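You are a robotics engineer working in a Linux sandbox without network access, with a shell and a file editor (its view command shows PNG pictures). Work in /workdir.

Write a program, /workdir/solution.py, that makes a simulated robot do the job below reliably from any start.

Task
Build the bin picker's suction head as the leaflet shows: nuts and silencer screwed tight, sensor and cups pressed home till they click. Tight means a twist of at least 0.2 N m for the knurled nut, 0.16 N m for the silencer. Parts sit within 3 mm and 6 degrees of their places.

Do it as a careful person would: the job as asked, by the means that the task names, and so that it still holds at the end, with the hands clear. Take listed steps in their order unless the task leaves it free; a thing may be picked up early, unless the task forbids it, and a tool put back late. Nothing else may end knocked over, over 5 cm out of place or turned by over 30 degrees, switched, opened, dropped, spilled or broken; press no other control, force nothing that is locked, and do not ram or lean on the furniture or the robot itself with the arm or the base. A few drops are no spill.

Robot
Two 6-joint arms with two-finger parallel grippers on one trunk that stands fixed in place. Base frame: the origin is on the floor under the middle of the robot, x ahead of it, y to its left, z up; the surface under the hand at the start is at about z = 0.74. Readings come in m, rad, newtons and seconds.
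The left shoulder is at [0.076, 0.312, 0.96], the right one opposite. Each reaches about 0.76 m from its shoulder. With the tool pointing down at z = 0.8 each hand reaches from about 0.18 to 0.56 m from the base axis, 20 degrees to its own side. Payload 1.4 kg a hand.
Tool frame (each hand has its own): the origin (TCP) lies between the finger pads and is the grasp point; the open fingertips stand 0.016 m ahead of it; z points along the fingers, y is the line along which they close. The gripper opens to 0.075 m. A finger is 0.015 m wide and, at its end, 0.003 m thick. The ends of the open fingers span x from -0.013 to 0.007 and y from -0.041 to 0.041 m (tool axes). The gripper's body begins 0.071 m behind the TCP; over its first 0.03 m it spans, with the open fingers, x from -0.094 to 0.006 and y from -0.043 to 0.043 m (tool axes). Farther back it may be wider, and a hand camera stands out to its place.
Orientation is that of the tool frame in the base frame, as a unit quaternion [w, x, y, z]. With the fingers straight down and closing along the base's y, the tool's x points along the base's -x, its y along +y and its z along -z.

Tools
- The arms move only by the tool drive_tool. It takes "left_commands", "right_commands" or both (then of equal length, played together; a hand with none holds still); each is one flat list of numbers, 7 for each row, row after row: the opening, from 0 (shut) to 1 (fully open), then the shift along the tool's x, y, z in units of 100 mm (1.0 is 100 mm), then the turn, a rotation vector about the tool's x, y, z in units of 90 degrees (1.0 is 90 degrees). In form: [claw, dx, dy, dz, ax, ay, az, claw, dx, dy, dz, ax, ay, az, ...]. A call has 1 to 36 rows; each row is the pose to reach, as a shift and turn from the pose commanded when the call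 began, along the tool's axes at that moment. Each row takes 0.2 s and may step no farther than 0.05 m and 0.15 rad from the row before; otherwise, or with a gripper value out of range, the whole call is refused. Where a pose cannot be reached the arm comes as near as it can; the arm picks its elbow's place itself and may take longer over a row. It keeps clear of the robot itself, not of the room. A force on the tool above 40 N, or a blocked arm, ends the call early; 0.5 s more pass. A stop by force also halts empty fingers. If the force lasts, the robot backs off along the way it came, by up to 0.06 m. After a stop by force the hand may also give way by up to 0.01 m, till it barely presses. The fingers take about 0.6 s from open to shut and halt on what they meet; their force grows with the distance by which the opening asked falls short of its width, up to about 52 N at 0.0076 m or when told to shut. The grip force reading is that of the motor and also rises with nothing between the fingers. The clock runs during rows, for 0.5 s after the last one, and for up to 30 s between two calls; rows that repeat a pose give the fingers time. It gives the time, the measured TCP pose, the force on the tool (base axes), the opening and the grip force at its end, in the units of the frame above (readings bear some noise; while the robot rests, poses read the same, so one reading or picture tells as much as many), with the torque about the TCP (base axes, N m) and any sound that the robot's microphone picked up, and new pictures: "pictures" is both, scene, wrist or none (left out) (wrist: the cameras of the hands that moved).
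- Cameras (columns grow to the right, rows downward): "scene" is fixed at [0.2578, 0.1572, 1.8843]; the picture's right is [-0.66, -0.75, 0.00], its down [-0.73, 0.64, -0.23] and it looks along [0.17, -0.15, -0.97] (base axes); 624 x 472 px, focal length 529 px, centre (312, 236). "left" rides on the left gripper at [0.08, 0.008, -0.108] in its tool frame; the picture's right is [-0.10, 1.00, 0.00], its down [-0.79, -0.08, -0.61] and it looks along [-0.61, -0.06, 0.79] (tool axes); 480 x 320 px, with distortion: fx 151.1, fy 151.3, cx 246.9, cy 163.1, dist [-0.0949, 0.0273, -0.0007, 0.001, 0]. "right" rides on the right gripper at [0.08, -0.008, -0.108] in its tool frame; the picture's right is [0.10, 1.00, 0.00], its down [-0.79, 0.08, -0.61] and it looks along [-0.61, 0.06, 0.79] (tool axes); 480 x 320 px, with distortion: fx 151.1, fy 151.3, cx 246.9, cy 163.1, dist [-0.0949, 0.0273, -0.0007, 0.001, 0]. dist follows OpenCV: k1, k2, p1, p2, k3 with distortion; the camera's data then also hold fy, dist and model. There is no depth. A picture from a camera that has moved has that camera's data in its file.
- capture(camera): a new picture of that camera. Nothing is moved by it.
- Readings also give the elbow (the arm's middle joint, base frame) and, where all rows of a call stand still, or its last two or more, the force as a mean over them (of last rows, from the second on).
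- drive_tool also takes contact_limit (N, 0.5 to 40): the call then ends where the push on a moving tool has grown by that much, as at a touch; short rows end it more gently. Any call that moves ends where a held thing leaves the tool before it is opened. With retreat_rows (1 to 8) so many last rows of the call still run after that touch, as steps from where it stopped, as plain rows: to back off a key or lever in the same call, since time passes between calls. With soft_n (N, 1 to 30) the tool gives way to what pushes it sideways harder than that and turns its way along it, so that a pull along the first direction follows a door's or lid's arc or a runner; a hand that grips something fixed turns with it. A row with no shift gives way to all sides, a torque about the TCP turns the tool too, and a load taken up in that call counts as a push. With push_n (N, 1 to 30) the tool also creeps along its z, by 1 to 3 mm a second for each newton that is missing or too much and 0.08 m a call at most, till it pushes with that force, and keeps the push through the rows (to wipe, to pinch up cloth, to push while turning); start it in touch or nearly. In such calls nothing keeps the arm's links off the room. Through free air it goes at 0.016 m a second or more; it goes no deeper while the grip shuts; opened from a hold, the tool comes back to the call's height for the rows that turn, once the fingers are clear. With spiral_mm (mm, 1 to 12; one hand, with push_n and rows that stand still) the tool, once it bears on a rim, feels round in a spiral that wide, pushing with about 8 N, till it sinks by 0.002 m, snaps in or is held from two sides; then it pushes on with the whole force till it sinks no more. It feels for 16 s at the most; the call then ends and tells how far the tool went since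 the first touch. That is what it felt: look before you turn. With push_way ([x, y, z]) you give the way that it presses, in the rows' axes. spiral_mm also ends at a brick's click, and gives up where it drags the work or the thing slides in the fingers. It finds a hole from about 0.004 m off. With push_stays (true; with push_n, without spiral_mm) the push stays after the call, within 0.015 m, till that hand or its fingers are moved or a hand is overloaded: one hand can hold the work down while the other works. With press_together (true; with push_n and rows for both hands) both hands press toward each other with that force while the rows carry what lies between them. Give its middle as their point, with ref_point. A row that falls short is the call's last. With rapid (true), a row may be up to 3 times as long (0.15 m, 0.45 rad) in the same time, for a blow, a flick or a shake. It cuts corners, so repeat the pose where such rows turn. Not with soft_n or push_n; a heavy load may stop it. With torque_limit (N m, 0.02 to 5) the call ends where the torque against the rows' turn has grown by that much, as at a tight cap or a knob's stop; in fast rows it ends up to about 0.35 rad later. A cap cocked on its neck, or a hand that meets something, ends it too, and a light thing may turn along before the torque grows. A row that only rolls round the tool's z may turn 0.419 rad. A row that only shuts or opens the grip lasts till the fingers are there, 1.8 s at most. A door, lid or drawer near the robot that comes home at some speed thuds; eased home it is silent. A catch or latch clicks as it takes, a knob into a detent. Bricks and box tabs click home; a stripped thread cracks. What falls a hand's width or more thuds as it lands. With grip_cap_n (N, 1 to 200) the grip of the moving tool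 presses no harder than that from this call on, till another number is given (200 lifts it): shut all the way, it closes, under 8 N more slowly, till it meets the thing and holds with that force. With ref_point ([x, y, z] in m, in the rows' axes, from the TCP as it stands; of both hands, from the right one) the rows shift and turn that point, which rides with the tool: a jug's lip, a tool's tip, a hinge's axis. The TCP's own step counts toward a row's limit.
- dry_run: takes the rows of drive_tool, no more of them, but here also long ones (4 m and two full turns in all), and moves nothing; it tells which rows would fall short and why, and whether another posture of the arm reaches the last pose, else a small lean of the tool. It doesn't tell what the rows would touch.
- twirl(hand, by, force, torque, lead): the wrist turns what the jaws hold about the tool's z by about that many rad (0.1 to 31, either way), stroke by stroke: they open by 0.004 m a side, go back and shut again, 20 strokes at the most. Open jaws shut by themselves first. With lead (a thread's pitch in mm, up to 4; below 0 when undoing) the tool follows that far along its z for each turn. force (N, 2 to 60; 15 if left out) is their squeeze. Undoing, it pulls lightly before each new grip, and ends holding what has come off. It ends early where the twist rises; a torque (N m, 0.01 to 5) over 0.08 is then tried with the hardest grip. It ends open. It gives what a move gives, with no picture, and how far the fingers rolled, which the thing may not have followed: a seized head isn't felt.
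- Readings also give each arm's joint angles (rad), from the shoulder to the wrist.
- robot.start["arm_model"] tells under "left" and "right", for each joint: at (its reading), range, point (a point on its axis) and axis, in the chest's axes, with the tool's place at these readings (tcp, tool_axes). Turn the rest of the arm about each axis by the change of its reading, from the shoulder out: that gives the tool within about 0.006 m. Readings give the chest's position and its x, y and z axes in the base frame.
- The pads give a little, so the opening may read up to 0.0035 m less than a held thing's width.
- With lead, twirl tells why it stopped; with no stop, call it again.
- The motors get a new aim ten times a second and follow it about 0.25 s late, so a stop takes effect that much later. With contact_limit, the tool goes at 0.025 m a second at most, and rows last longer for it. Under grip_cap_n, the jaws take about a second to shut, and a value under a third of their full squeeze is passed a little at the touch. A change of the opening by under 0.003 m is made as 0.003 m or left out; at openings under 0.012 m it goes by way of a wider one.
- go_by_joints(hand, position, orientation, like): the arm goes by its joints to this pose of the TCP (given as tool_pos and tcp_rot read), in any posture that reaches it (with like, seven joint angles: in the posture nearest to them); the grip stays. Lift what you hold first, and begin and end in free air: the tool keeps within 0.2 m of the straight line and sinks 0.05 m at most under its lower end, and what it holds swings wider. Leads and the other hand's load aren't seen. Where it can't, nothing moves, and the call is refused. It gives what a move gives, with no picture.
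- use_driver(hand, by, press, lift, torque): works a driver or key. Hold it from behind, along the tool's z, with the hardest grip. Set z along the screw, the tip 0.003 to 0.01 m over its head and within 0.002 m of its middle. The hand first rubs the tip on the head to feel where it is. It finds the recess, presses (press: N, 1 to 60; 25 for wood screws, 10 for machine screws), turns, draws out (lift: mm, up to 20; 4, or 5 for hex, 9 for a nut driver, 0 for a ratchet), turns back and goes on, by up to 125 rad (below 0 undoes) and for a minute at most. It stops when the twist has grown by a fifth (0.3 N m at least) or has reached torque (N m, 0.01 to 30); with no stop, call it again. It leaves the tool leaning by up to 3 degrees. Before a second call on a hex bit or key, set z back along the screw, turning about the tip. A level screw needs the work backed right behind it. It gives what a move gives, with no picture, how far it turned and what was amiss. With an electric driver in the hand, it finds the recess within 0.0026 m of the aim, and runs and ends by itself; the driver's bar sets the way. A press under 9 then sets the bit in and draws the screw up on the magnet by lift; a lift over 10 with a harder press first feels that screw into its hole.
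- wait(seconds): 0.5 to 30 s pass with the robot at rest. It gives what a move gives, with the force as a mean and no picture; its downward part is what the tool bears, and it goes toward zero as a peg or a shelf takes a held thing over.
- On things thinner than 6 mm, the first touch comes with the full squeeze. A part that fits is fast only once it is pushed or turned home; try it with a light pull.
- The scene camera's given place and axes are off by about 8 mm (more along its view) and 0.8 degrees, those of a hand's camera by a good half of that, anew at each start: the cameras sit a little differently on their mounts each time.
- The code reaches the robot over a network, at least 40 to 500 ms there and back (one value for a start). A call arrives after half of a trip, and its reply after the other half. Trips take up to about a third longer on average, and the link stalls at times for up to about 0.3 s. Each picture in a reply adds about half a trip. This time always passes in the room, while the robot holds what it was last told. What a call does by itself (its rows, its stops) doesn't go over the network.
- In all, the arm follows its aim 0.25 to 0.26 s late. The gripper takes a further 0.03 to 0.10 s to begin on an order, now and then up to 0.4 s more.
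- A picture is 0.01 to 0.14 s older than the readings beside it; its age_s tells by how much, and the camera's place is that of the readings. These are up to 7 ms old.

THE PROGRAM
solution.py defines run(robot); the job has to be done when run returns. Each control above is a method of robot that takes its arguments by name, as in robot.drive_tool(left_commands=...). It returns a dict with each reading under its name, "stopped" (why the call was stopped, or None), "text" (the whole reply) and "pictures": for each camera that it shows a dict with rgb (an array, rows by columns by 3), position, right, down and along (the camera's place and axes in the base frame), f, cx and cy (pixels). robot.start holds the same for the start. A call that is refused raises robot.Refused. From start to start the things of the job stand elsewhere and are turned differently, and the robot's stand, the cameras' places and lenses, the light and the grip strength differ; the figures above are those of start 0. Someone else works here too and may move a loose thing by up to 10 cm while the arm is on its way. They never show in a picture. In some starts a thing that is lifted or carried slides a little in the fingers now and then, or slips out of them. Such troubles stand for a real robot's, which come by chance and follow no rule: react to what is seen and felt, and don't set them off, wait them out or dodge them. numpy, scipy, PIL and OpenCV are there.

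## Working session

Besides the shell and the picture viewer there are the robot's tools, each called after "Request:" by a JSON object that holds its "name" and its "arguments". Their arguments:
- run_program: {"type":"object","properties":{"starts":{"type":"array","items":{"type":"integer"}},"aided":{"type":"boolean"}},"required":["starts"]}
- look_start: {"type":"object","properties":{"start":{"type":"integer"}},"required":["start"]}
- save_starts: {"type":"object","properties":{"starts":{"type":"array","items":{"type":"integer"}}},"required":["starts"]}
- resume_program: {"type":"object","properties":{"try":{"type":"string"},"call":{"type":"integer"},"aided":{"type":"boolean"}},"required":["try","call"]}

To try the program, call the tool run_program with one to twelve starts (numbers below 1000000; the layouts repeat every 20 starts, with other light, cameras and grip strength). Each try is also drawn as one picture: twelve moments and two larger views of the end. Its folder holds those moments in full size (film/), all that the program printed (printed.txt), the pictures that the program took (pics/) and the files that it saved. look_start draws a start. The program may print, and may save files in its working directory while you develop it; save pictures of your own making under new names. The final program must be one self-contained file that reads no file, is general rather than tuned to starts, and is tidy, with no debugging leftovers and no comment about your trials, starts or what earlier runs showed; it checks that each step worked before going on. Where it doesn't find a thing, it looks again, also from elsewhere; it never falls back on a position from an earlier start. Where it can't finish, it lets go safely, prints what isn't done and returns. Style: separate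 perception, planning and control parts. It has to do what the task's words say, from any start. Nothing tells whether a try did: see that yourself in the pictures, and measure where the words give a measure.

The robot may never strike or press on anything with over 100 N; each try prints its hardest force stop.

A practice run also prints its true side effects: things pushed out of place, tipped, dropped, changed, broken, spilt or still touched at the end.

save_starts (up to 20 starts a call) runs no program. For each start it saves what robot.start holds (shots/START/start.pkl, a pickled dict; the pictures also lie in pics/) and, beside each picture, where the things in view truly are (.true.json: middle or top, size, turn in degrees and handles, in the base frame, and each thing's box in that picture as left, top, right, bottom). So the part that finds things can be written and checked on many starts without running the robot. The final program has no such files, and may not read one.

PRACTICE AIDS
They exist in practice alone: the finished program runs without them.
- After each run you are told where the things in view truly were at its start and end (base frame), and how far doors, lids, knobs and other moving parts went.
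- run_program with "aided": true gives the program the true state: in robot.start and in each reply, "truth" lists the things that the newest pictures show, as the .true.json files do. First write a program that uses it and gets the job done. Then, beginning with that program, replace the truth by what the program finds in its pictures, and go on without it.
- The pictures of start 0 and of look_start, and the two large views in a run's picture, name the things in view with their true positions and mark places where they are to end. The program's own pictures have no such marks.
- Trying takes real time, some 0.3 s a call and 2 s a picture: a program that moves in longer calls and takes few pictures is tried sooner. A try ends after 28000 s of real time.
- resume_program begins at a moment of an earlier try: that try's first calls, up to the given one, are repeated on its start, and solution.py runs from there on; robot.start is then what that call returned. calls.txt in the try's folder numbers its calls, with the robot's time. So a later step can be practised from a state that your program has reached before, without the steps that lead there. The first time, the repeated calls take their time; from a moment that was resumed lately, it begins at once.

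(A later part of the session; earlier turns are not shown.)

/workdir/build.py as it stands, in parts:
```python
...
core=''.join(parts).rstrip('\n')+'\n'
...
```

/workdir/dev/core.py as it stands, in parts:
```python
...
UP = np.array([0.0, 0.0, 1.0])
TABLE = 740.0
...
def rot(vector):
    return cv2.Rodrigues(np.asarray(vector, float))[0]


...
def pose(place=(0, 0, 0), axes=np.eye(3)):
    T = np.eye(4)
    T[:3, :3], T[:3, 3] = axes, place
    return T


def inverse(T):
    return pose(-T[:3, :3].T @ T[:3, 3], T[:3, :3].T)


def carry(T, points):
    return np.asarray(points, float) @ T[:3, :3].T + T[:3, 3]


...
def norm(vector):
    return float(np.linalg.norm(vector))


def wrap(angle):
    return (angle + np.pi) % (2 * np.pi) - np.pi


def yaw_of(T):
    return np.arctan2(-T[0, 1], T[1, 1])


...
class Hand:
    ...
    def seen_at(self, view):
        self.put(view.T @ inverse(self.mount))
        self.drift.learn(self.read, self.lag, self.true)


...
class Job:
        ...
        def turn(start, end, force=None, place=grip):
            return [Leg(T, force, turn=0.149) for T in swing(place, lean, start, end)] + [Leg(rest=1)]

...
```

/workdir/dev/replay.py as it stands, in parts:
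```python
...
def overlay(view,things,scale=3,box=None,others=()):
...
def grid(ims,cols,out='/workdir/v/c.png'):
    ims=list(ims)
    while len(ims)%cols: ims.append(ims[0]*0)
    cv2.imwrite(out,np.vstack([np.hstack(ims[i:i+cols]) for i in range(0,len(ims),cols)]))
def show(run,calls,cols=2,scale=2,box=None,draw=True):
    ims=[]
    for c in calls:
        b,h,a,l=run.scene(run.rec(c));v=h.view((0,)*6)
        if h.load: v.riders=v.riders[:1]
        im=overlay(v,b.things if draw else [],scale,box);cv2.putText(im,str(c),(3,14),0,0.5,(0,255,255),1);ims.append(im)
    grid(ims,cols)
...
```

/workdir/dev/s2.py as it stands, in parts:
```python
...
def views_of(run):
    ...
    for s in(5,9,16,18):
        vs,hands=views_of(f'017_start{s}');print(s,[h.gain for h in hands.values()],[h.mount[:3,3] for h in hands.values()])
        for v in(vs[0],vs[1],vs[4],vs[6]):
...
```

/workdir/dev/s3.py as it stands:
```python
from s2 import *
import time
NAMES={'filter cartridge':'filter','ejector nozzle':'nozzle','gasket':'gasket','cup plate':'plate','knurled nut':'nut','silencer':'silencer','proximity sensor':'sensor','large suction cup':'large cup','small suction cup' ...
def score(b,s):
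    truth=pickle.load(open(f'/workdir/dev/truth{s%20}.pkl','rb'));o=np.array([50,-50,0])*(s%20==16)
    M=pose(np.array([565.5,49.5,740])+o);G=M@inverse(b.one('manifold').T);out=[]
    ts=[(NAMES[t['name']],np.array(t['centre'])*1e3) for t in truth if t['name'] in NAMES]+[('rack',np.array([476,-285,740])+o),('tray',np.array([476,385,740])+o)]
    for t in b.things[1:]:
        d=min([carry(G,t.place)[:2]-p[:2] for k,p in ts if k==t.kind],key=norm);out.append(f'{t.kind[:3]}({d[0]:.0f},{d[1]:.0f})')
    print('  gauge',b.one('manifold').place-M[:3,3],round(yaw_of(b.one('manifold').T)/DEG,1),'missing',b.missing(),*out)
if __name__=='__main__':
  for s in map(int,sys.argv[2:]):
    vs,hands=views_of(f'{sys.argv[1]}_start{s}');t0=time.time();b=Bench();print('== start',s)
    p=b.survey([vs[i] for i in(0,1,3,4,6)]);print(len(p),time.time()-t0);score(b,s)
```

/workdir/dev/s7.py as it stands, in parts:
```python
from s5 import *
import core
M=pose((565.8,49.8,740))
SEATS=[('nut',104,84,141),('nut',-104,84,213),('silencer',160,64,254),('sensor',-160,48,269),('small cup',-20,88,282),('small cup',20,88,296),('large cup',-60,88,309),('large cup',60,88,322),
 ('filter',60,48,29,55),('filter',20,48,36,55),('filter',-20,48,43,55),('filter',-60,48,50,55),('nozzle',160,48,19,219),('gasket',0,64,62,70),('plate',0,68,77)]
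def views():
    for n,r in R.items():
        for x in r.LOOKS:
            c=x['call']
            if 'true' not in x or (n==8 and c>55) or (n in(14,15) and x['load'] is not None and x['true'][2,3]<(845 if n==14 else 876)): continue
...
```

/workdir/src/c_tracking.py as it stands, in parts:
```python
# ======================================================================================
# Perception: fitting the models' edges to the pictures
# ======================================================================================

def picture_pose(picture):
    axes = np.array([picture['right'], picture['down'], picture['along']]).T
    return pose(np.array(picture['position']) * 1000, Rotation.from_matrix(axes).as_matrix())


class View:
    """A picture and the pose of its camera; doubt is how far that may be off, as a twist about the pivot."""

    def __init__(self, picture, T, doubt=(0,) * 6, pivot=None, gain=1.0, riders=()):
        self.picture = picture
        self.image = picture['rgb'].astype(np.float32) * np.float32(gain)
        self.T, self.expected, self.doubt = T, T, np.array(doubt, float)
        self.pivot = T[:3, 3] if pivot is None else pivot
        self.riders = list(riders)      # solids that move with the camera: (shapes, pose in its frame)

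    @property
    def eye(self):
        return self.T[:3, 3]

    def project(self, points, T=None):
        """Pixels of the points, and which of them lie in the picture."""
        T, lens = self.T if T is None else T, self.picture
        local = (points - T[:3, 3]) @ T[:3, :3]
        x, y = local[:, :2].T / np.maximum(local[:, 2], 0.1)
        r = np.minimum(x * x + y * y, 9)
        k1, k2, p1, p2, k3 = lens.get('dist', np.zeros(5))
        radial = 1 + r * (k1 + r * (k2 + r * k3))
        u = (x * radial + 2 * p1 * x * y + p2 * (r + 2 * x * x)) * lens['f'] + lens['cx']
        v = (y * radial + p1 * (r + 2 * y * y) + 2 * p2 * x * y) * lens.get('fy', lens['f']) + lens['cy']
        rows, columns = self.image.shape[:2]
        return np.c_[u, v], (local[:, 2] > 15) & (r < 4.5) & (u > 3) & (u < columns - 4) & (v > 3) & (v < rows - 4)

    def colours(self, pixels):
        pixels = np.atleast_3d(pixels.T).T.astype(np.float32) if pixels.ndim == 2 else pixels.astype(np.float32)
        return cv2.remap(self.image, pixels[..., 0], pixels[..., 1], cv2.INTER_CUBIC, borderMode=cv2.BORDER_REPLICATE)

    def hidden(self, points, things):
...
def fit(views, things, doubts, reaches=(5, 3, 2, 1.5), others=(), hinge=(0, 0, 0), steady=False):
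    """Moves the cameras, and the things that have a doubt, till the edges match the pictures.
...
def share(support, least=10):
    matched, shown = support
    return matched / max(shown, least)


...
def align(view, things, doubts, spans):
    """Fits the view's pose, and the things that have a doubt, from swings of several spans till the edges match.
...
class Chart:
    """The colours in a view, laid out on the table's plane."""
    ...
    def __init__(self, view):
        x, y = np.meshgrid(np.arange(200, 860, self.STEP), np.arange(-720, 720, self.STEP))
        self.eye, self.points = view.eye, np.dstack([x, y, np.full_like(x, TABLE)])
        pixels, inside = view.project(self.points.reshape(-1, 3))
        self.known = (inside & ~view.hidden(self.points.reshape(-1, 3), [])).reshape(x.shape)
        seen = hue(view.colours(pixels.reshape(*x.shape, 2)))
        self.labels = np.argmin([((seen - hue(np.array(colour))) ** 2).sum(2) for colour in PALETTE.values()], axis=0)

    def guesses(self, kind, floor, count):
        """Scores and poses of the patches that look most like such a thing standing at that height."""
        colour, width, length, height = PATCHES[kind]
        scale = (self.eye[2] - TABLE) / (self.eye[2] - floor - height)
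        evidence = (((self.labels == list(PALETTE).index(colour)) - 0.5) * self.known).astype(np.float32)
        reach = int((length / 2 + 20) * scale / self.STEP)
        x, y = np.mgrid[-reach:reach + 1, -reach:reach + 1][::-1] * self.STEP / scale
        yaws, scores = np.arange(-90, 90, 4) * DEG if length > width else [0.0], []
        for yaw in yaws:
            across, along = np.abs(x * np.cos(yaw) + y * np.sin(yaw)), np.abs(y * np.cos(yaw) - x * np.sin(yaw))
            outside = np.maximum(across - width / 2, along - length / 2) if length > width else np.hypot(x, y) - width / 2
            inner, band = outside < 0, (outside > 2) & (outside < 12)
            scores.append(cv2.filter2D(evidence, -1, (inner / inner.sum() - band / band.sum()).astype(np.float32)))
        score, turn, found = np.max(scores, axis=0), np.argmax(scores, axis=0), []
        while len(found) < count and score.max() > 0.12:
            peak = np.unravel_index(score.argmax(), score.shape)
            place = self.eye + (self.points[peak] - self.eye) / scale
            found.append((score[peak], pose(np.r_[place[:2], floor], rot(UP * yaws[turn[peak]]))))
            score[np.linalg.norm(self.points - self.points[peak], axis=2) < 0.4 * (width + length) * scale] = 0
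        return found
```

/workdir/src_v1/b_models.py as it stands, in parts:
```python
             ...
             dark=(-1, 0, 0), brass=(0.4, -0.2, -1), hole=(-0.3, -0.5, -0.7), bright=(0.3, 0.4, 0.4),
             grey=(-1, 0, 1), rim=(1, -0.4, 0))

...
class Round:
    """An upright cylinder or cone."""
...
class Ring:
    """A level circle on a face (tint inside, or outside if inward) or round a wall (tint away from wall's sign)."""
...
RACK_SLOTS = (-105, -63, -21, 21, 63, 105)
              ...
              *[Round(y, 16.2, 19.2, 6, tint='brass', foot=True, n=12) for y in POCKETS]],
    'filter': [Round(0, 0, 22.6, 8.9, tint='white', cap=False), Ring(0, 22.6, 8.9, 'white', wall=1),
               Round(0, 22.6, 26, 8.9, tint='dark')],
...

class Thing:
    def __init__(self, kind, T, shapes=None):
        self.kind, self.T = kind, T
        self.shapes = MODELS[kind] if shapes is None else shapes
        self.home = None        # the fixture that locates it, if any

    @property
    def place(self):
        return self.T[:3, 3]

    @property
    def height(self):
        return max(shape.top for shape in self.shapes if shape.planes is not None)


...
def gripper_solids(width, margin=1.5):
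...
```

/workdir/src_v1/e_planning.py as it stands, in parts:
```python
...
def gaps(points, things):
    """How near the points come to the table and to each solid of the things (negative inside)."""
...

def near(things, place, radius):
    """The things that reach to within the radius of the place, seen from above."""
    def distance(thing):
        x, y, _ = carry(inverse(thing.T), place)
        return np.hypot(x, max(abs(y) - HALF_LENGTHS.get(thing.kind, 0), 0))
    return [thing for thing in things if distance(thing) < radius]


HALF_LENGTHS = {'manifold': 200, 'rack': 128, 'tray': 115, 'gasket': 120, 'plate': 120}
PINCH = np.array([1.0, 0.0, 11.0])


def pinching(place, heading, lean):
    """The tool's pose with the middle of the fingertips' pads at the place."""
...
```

```bash
cd /workdir && python3 - <<'E'
p='src/b_models.py';s=open(p).read()
a=s.index("    'filter': [");b=s.index("}\n\n\nclass Thing")
s=s[:a]+"""    'filter': [Round(0, 0, 3.6, 8.6, tint='hole', foot=True, cap=False), Ring(0, 3.6, 8.6, 'bright', wall=-1),
               Round(0, 3.6, 22.3, 8.8, tint='pale', cap=False), Ring(0, 22.3, 8.6, 'bright', wall=1),
               Round(0, 22.3, 26, 8.8, 7.8, tint='hole')],
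    'nozzle': [Round(0, 0, 40, 6.4, tint='brass', n=12), Ring(0, 40.5, 2.8, 'dark', n=10)],
    'sensor': [Round(0, 0, 37, 8.8), Round(0, 37, 44.3, 8.7, tint='yellow'), Ring(0, 37, 8.7, 'yellow', wall=-1),
               Ring(0, 44.4, 5.3, 'yellow', True, n=12)],
    'nut': [Round(0, 0, 4, 9), Round(0, 4, 15.3, 13.8, tint='grey', n=14), Ring(0, 15, 13.3, 'bright', wall=-1),
            Ring(0, 16.4, 8.9, 'brass'), Ring(0, 16.1, 4.2, 'dark', n=10)],
    'silencer': [Round(0, 0, 33, 15.7, tint='hole', foot=True, cap=False), Round(0, 33, 35.5, 15.7, 14.3, tint='hole'),
                 Ring(0, 36, 10.9, 'brass')],
    'large cup': [Round(0, 0, 11, 8.8, tint='green', foot=True, cap=False), Round(0, 13, 33, 16),
                  Round(0, 33, 34, 18, tint='green', n=28)],
    'small cup': [Round(0, 0, 11, 8.8, tint='yellow', foot=True, cap=False), Round(0, 13, 33, 12),
                  Round(0, 33, 34, 13.6, tint='yellow', n=28)],
"""+s[b:]
s=s.replace("grey=(-1, 0, 1), rim=(1, -0.4, 0))","grey=(-1, 0, 1), rim=(1, -0.4, 0), pale=(0, 1, 0))")
s=s.replace("""        self.home = None        # the fixture that locates it, if any
""","""        self.home = None        # the fixture that locates it, if any
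        self.fitted = False
""")
s=s.replace("""class Thing:""","""HALF_LENGTHS = {'manifold': 200, 'rack': 128, 'tray': 115, 'gasket': 120, 'plate': 120}
FIXTURES = ('manifold', 'rack', 'tray')


class Thing:""")
s=s.replace("""    @property
    def height(self):""","""    @property
    def long(self):
        return self.kind in HALF_LENGTHS

    @property
    def height(self):""")
open(p,'w').write(s)

p='src/e_planning.py';s=open(p).read()
s=s.replace("HALF_LENGTHS = {'manifold': 200, 'rack': 128, 'tray': 115, 'gasket': 120, 'plate': 120}\n","")
open(p,'w').write(s)

open('src/d_bench.py','w').write('''# ======================================================================================
# Perception: what is known of the bench
# ======================================================================================

# How many of each kind there are and how high over the table they stand, in the order in which they are sought.
KIT = {'manifold': (1, 0), 'gasket': (1, 14), 'plate': (1, 14), 'large cup': (2, 6), 'small cup': (2, 6),
       'rack': (1, 0), 'tray': (1, 0), 'sensor': (1, 4), 'nozzle': (1, 4), 'filter': (4, 4),
       'silencer': (1, 0), 'nut': (2, 0)}
RACKED = ('sensor', 'nozzle', 'filter')


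class Bench:
    def __init__(self):
        self.things = []

    def all(self, kind):
        return [thing for thing in self.things if thing.kind == kind]

    def one(self, kind):
        return self.all(kind)[0]

    def others(self, thing):
        return [other for other in self.things if other is not thing]

    def around(self, hand, radius=280):
        return [thing for thing in near(self.things, hand.true[:3, 3], radius) if thing is not hand.load]

    def missing(self):
        return [kind for kind, (count, _) in KIT.items() if len(self.all(kind)) < count]

    def fixture_near(self, place):
        return min((thing for thing in self.things if thing.kind in FIXTURES), key=lambda thing: span_to(thing, place))

    # ---- finding ---------------------------------------------------------------------

    def survey(self, views):
        """Maps the bench afresh from views whose poses are only roughly known. Returns those that could be placed."""
        self.things = []
        if not self.find_manifold(views):
            return []
        placed = [view for view in views if align(view, self.things, {}, (0.1, 0.2, 0))[0] > 0.4]
        for kinds in (('gasket', 'plate'), KIT, KIT):
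            self.refine(placed)
            self.seek(placed, kinds)
        return placed

    def find_manifold(self, views):
        guesses = [(score, view, T) for view in views for score, T in Chart(view).guesses('manifold', TABLE, 1) if score > 0.4]
        if not guesses:
            return False
        best = yaw_of(max(guesses, key=lambda guess: guess[0])[2])
        place = np.median([T[:3, 3] for _, _, T in guesses], axis=0)
        yaw = best + np.median([wrap(2 * (yaw_of(T) - best)) / 2 for _, _, T in guesses])
        ways = [Thing('manifold', pose(place, rot(UP * (yaw + turn)))) for turn in (0, np.pi)]
        qualities = [np.mean([align(view, [thing], {}, (0.1, 0.2))[0] for _, view, _ in guesses]) for thing in ways]
        if max(qualities) > 0.4:
            self.things.append(ways[int(np.argmax(qualities))])
        return bool(self.things)

    def refine(self, views):
        """Fits all cameras and things to all the views at once."""
        if views:
            fit(views, self.things, {thing: (20, 20, 0, 0, 0, 0.1 * thing.long) for thing in self.things}, (3, 2, 1.5, 1.5))

    def seek(self, views, kinds=KIT):
        """Adds the missing things that the views show."""
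        kinds = [kind for kind in self.missing() if kind in kinds]
        charts = [Chart(view) for view in views if kinds]
        for kind in kinds:
            count, floor = KIT[kind]
            if kind in RACKED:
                guesses = [rack.T @ pose((0, y, floor)) for rack in self.all('rack') for y in RACK_SLOTS]
            else:
                guesses = [guess for chart in charts for guess in chart.guesses(kind, TABLE + floor, 3 * count)]
                guesses = [T for _, T in sorted(guesses, key=lambda guess: -guess[0])]
            for thing in self.confirm(kind, guesses, views):
                if len(self.all(kind)) < count and self.has_room(thing):
                    self.things.append(thing)
        for thing in self.things:
            if thing.home is None and not thing.long and thing.place[2] > TABLE + 2:
                thing.home = next(iter(near(self.all('rack') + self.all('tray'), thing.place, 20)), None)

    def has_room(self, thing):
        half = HALF_LENGTHS.get(thing.kind, 0)
        inside = [(0, y, z) for y in np.arange(-half, half + 1, 8) for z in (10 if thing.kind in RACKED else 2, thing.height - 1)]
        return gaps(carry(thing.T, inside), near(self.things, thing.place, half + 40)).min() > 0.5

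    def confirm(self, kind, guesses, views):
        """The things whose edges the views show at or near the guessed poses, the clearest first."""
        found, tried = [], []
        for thing in (Thing(kind, T) for T in guesses):
            doubt, reaches = (((15, 15, 0, 0, 0, 0.05), (8, 5, 3, 2, 1.5)) if thing.long else
                              ((1, 1, 0, 0, 0, 0), (2, 1.5)) if kind in RACKED else ((6, 6, 0, 0, 0, 0), (4, 2.5, 1.5)))
            if self.has_room(thing) and all(norm(thing.place - place) > 5 + 10 * thing.long for place in tried):
                tried.append(thing.place)
                support = fit(views, [thing], {thing: doubt}, reaches, near(self.things, thing.place, 200), steady=True)
                tried.append(thing.place)
                found.append((share(support[thing], 25), thing))
        return [thing for shown, thing in sorted(found, key=lambda pair: -pair[0]) if shown > 0.45]

    # ---- tracking --------------------------------------------------------------------

    def look(self, hand, anchor, loose=None):
        """Finds from its newest picture where the hand is, measured from the anchor.

        The things in loose (with their doubts) are located afresh. Returns how well each thing showed,
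        or nothing if the picture is not recognised.
        """
        loose = loose or {}
        things = [thing for thing in self.things if thing is anchor or thing in loose or thing in self.around(hand)]
        doubts = {thing: (2, 2, 0, 0, 0, 0.01) for thing in things if anchor not in (thing, thing.home)} | loose
        view = hand.view((4, 4, 4, 0.02, 0.02, 0.02))
        quality, support, found = align(view, things, doubts, (0, 0.05, 0.12))
        if quality < 0.35:
            return {}
        hand.seen_at(view)
        for thing in loose:
            if share(support[thing]) > 0.4:
                thing.T = found[thing]
        return {thing: share(counts) for thing, counts in support.items()}

    def inspect_load(self, hand, doubt, reaches=(4, 2.5, 1.5)):
        """Finds from its newest picture how the load lies in the fingers. Returns that, and how well it showed.

        The doubt is along the hand's heading, along its jaws and upward.
        """
        frame = inverse(pose(hand.true[:3, 3], rot(UP * yaw_of(hand.true))))
        load, *others = (Thing(thing.kind, frame @ thing.T) for thing in [hand.load, *self.around(hand)])
        view = View(hand.picture, frame @ hand.true @ hand.mount, gain=hand.gain,
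                    riders=[(gripper_solids(hand.width), inverse(hand.mount))])
        support = fit([view], [load], {load: doubt}, reaches, others, carry(inverse(hand.grip), PINCH))
        return inverse(frame @ hand.true) @ load.T, share(support[load])


''')
p='src/e_planning.py';s=open(p).read()
a=s.index("def near(");b=s.index("PINCH = ")
s=s[:a]+'''def span_to(thing, place):
    """How far the place is from the thing's middle line, seen from above."""
    x, y, _ = carry(inverse(thing.T), place)
    return np.hypot(x, max(abs(y) - HALF_LENGTHS.get(thing.kind, 0), 0))


def near(things, place, radius):
    return [thing for thing in things if span_to(thing, place) < radius]


'''+s[b:]
open(p,'w').write(s)
p='src/c_tracking.py';s=open(p).read()
s=s.replace("np.arange(200, 860, self.STEP), np.arange(-720, 720, self.STEP)","np.arange(200, 800, self.STEP), np.arange(-660, 660, self.STEP)")
s=s.replace("""            found.append((score[peak], pose(np.r_[place[:2], floor], rot(UP * yaws[turn[peak]]))))
""","""            if np.hypot(place[0], abs(place[1]) - 250) < 720:
                found.append((score[peak], pose(np.r_[place[:2], floor], rot(UP * yaws[turn[peak]]))))
""")
open(p,'w').write(s)
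E
python3 build.py devlib x13 && cd dev && cat >> s3.py <<'E'
E
python3 - <<'E'
s=open('/workdir/dev/s3.py').read()
s=s.replace("if __name__","""import core
_fit=core.fit
def fit2(views,things,doubts,*a,**k):
    r=_fit(views,things,doubts,*a,**k)
    if k.get('steady'): SEEN.setdefault(things[0].kind,[]).append((round(share(r[things[0]],25),2),*map(int,things[0].place[:2])))
    return r
core.fit=fit2;SEEN={}
if __name__""").replace("score(b,s)\n","score(b,s)\n    for k,v in SEEN.items():\n      if k not in('gasket','large cup','plate','small cup'): print('   ',k,*sorted(v)[::-1][:6])\n    SEEN.clear()\n") 
s=s.replace("def score(b,s)\n    for k","XX")
open('/workdir/dev/s3.py','w').write(s)
E
python3 s3.py 017 5 9 16 18 3 7
```

```text
1212 lines ['devlib', 'x13']
== start 5
5 17.85746932029724
  gauge [-1.8 0.7 0.0] 0.2 missing ['nut'] gas(-1,-0) pla(-0,0) lar(-1,-0) lar(-0,0) sma(-0,0) sma(-0,0) rac(0,-0) tra(-0,0) sen(-0,-0) noz(-0,-1) fil(-0,-1) fil(-0,-0) fil(-0,-0) fil(-0,-0) sil(3,1) nut(0,-0)
    rack (0.68, 473, -285) (0.54, 473, -254) (0.14, 467, 646)
    tray (0.95, 471, 385) (0.19, 458, 637)
    sensor (0.82, 473, -349) (0.2, 474, -221) (0.05, 473, -306) (0.02, 473, -180) (0.01, 473, -264) (0.0, 474, -390)
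    nozzle (0.63, 473, -223) (0.21, 473, -265) (0.2, 473, -390) (0.19, 474, -306) (0.18, 473, -181)
    filter (0.61, 472, -180) (0.58, 473, -307) (0.53, 473, -265) (0.51, 473, -391)
    silencer (0.59, 608, -136) (0.35, 250, 617) (0.2, 458, 265) (0.18, 372, 507) (0.17, 468, -155) (0.12, 467, -148)
    nut (0.74, 413, 109) (0.35, 610, 525) (0.33, 608, 523) (0.28, 610, 294) (0.28, 609, 415) (0.27, 609, 417)
== start 9
5 15.241554975509644
  gauge [-1.1 1.8 0.0] 0.0 missing [] gas(-1,-1) pla(0,-0) lar(-0,-0) lar(-0,-0) sma(-0,0) sma(-0,-0) rac(-0,-1) tra(-0,-0) sen(-0,-0) noz(-0,-1) fil(0,-1) fil(-0,0) fil(-0,-1) fil(-0,-0) sil(1,-1) nut(0,-0) nut(-1,-0)
    rack (0.76, 472, -284) (0.09, 473, -549)
    tray (0.94, 472, 386) (0.09, 461, -546)
    sensor (0.88, 473, -347) (0.26, 474, -222) (0.05, 473, -389) (0.03, 472, -263) (0.03, 472, -305) (0.02, 472, -179)
    nozzle (0.7, 472, -221) (0.22, 472, -263) (0.21, 473, -305) (0.21, 472, -180) (0.13, 473, -389)
    filter (0.67, 473, -179) (0.66, 473, -389) (0.65, 473, -305) (0.61, 473, -263)
    silencer (0.68, 380, -14) (0.43, 226, 620) (0.2, 560, -600) (0.2, 378, -26) (0.19, 416, -661) (0.12, 461, 260)
    nut (0.73, 507, 214) (0.72, 489, 22) (0.27, 611, 432) (0.27, 611, 303) (0.26, 611, 393) (0.26, 611, 295)
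== start 16
5 16.23263645172119
  gauge [1.0 3.2 0.0] -0.1 missing [] gas(-0,-1) pla(-0,-0) lar(-0,-1) lar(-0,-0) sma(-0,-0) sma(-0,-0) rac(-0,-1) tra(-0,-0) sen(1,-1) noz(-0,-1) fil(-0,-1) fil(-0,-0) fil(-0,-1) fil(-0,-0) sil(-0,-1) nut(-1,-0) nut(0,-1)
    rack (0.79, 526, -332) (0.11, 484, 538)
    tray (0.95, 526, 338) (0.95, 526, 338)
    sensor (0.73, 526, -396) (0.27, 528, -269) (0.04, 526, -311) (0.04, 526, -353) (0.03, 526, -227) (0.0, 526, -437)
    nozzle (0.85, 525, -269) (0.2, 526, -228) (0.18, 526, -436) (0.17, 526, -310) (0.14, 525, -354)
    filter (0.75, 526, -311) (0.73, 526, -437) (0.69, 525, -353) (0.65, 525, -227)
    silencer (0.52, 570, -172) (0.25, 565, -163) (0.25, 564, -175) (0.21, 558, -149) (0.16, 510, 213) (0.14, 621, -196)
    nut (0.86, 496, 59) (0.85, 477, 110) (0.43, 665, 253) (0.38, 665, 379) (0.34, 696, 153) (0.34, 682, 430)
== start 18
5 18.924924850463867
  gauge [2.9 -6.7 0.0] 0.8 missing [] gas(-1,-2) pla(-0,-0) lar(-0,0) lar(0,39) sma(0,0) sma(0,1) rac(-1,-1) tra(0,0) sen(-1,-1) noz(-1,-1) fil(-1,-1) fil(-1,-1) fil(-1,-1) fil(-1,-1) nut(-0,-1) nut(0,-0) sil(-0,-0)
    rack (0.71, 483, -293)
    tray (0.81, 473, 377) (0.73, 473, 416) (0.23, 620, -151)
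    sensor (0.61, 484, -357) (0.21, 483, -315) (0.18, 484, -231) (0.15, 485, -398) (0.04, 482, -189) (0.02, 483, -272)
    nozzle (0.63, 482, -231) (0.38, 481, -189) (0.32, 484, -314) (0.17, 483, -272) (0.16, 485, -398)
    filter (0.69, 483, -273) (0.63, 482, -188) (0.56, 483, -315) (0.54, 485, -399)
    silencer (0.46, 426, -94) (0.36, 426, -93) (0.27, 535, 281) (0.26, 535, 280) (0.24, 544, -39) (0.23, 424, -103)
    nut (0.59, 485, 58) (0.56, 428, 193) (0.36, 568, 519) (0.32, 640, 40) (0.29, 426, 234) (0.21, 616, 521)
== start 3
5 16.7181613445282
  gauge [0.7 2.9 0.0] 0.0 missing [] gas(-1,-2) pla(0,-0) lar(-0,0) lar(-0,0) sma(-0,-0) sma(-0,0) rac(-1,-1) tra(-0,0) sen(-1,-2) noz(-1,-2) fil(0,-1) fil(-1,-2) fil(-0,-1) fil(-1,-2) sil(0,-1) nut(-0,-0) nut(-1,-0)
    rack (0.72, 476, -283) (0.09, 439, 142) (0.08, 323, -84)
    tray (0.91, 474, 388) (0.12, 321, -98)
    sensor (0.72, 476, -347) (0.27, 478, -221) (0.08, 475, -262) (0.04, 476, -388) (0.03, 476, -178) (0.01, 476, -304)
    nozzle (0.78, 476, -220) (0.29, 475, -262) (0.26, 475, -178) (0.25, 476, -305) (0.15, 475, -388)
    filter (0.79, 477, -388) (0.73, 476, -263) (0.69, 476, -178) (0.62, 476, -305)
    silencer (0.54, 499, -109) (0.52, 499, -109) (0.51, 499, -109) (0.3, 208, -241) (0.22, 492, -89) (0.19, 314, 334)
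    nut (0.73, 428, 220) (0.61, 496, 27) (0.28, 612, 295) (0.22, 614, 309) (0.22, 522, 129) (0.19, 685, -142)
== start 7
5 15.820081233978271
  gauge [1.2 -2.4 0.0] -0.7 missing [] gas(-1,-0) pla(-0,-1) lar(-0,-0) lar(0,-0) sma(-0,-0) sma(-0,-0) rac(-0,-0) tra(-0,-0) sen(-0,-0) noz(-0,-0) fil(-0,0) fil(-0,-0) fil(-0,-0) fil(-0,0) sil(-0,-0) nut(0,0) nut(0,0)
    rack (0.8, 472, -287) (0.17, 439, -596)
    tray (0.96, 480, 383)
    sensor (0.9, 471, -350) (0.26, 474, -224) (0.02, 472, -266) (0.01, 473, -182) (0.01, 471, -308) (0.01, 470, -392)
    nozzle (0.72, 472, -224) (0.25, 472, -265) (0.24, 473, -182) (0.24, 471, -308) (0.19, 470, -392)
    filter (0.72, 470, -391) (0.7, 473, -181) (0.67, 471, -308) (0.61, 472, -265)
    silencer (0.64, 425, -114) (0.33, 424, -109) (0.28, 570, 263) (0.25, 465, 260) (0.19, 599, -109) (0.14, 552, -152)
    nut (0.93, 462, 90) (0.82, 528, 183) (0.42, 614, 363) (0.34, 617, 458) (0.33, 615, 427) (0.24, 613, 323)
```

```bash
cd /workdir/dev && cat > s8.py <<'E'
from s3 import *
ims=[]
for s in(18,16,3):
    vs,hands=views_of(f'017_start{s}');b=Bench();p=b.survey([vs[i] for i in(0,1,3,4)]);score(b,s)
    for k in('silencer','nut','large cup','rack'):print('   ',k,*sorted(SEEN[k])[::-1][:6])
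    SEEN.clear()
    for k,ix in(('silencer',(0,2,3)),('nut',(0,1,2))):
      t=b.one(k)
      for i in ix:
        v=p[i];c=v.project(carry(t.T,[(0,0,t.height*.6)]))[0][0];x,y=int(np.clip(479-c[0],20,460)),int(np.clip(319-c[1],20,300))
        ims.append(overlay(v,[t],7,(x-20,y-20,x+20,y+20),b.others(t)));cv2.putText(ims[-1],f'{norm(v.eye-t.place):.0f}',(3,14),0,0.5,(0,255,255),1)
grid(ims,6)
E
python3 s8.py
```

```text
  gauge [1.2 3.9 0.0] 0.9 missing [] gas(-1,-2) pla(0,-0) lar(-0,0) lar(0,0) sma(0,1) sma(0,0) rac(-1,-1) tra(0,0) sen(-1,-1) noz(-1,-1) fil(-1,-1) fil(-0,-1) fil(-1,-1) fil(-1,-1) sil(-0,-1) nut(0,-0) nut(-0,-1)
    silencer (0.62, 425, -84) (0.27, 423, -90) (0.14, 561, -148) (0.11, 459, 261)
    nut (0.75, 426, 203) (0.73, 483, 68) (0.6, 637, 198) (0.4, 636, 48) (0.34, 620, 535) (0.29, 612, 399)
    large cup (0.8, 471, 356) (0.8, 471, 356) (0.72, 470, 480) (0.72, 470, 480) (0.24, 604, -109) (0.14, 633, -192)
    rack (0.74, 482, -283)
  gauge [2.1 -1.1 0.0] -0.4 missing [] gas(-1,-1) pla(0,0) lar(-0,0) lar(0,1) sma(0,0) sma(-0,0) rac(-0,-1) tra(0,1) sen(1,-2) noz(-0,-1) fil(-0,-1) fil(-0,-1) fil(-1,-0) fil(-1,-1) sil(-0,-1) nut(0,-0) nut(-0,0)
    silencer (0.51, 570, -176) (0.3, 569, -176) (0.27, 563, -159) (0.2, 560, -155) (0.17, 513, 210) (0.16, 623, -201)
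    nut (0.87, 480, 107) (0.86, 499, 56) (0.44, 687, 425) (0.42, 688, 413) (0.4, 681, 469) (0.39, 668, 375)
    large cup (0.8, 530, 303) (0.78, 531, 427) (0.76, 531, 427) (0.32, 657, -128) (0.19, 665, 196) (0.18, 651, -183)
    rack (0.77, 525, -336)
  gauge [2.4 0.5 0.0] -0.3 missing [] gas(-1,-2) pla(0,-0) lar(-0,0) lar(0,0) sma(-0,0) sma(0,1) rac(-1,-1) tra(0,0) sen(-1,-2) noz(-1,-2) fil(0,-1) fil(-1,-2) fil(-1,-2) fil(-1,-2) sil(-0,-1) nut(-0,0) nut(-1,-0)
    silencer (0.54, 499, -111) (0.54, 499, -111) (0.37, 499, -111) (0.21, 491, -88) (0.17, 465, 261) (0.14, 563, 248)
    nut (0.81, 432, 218) (0.6, 498, 25) (0.4, 637, -24) (0.4, 616, 292) (0.36, 618, 389) (0.31, 623, 526)
    large cup (0.78, 480, 355) (0.75, 480, 355) (0.67, 481, 479) (0.23, 630, -199) (0.18, 674, 422) (0.11, 474, 343)
    rack (0.73, 475, -285)
```

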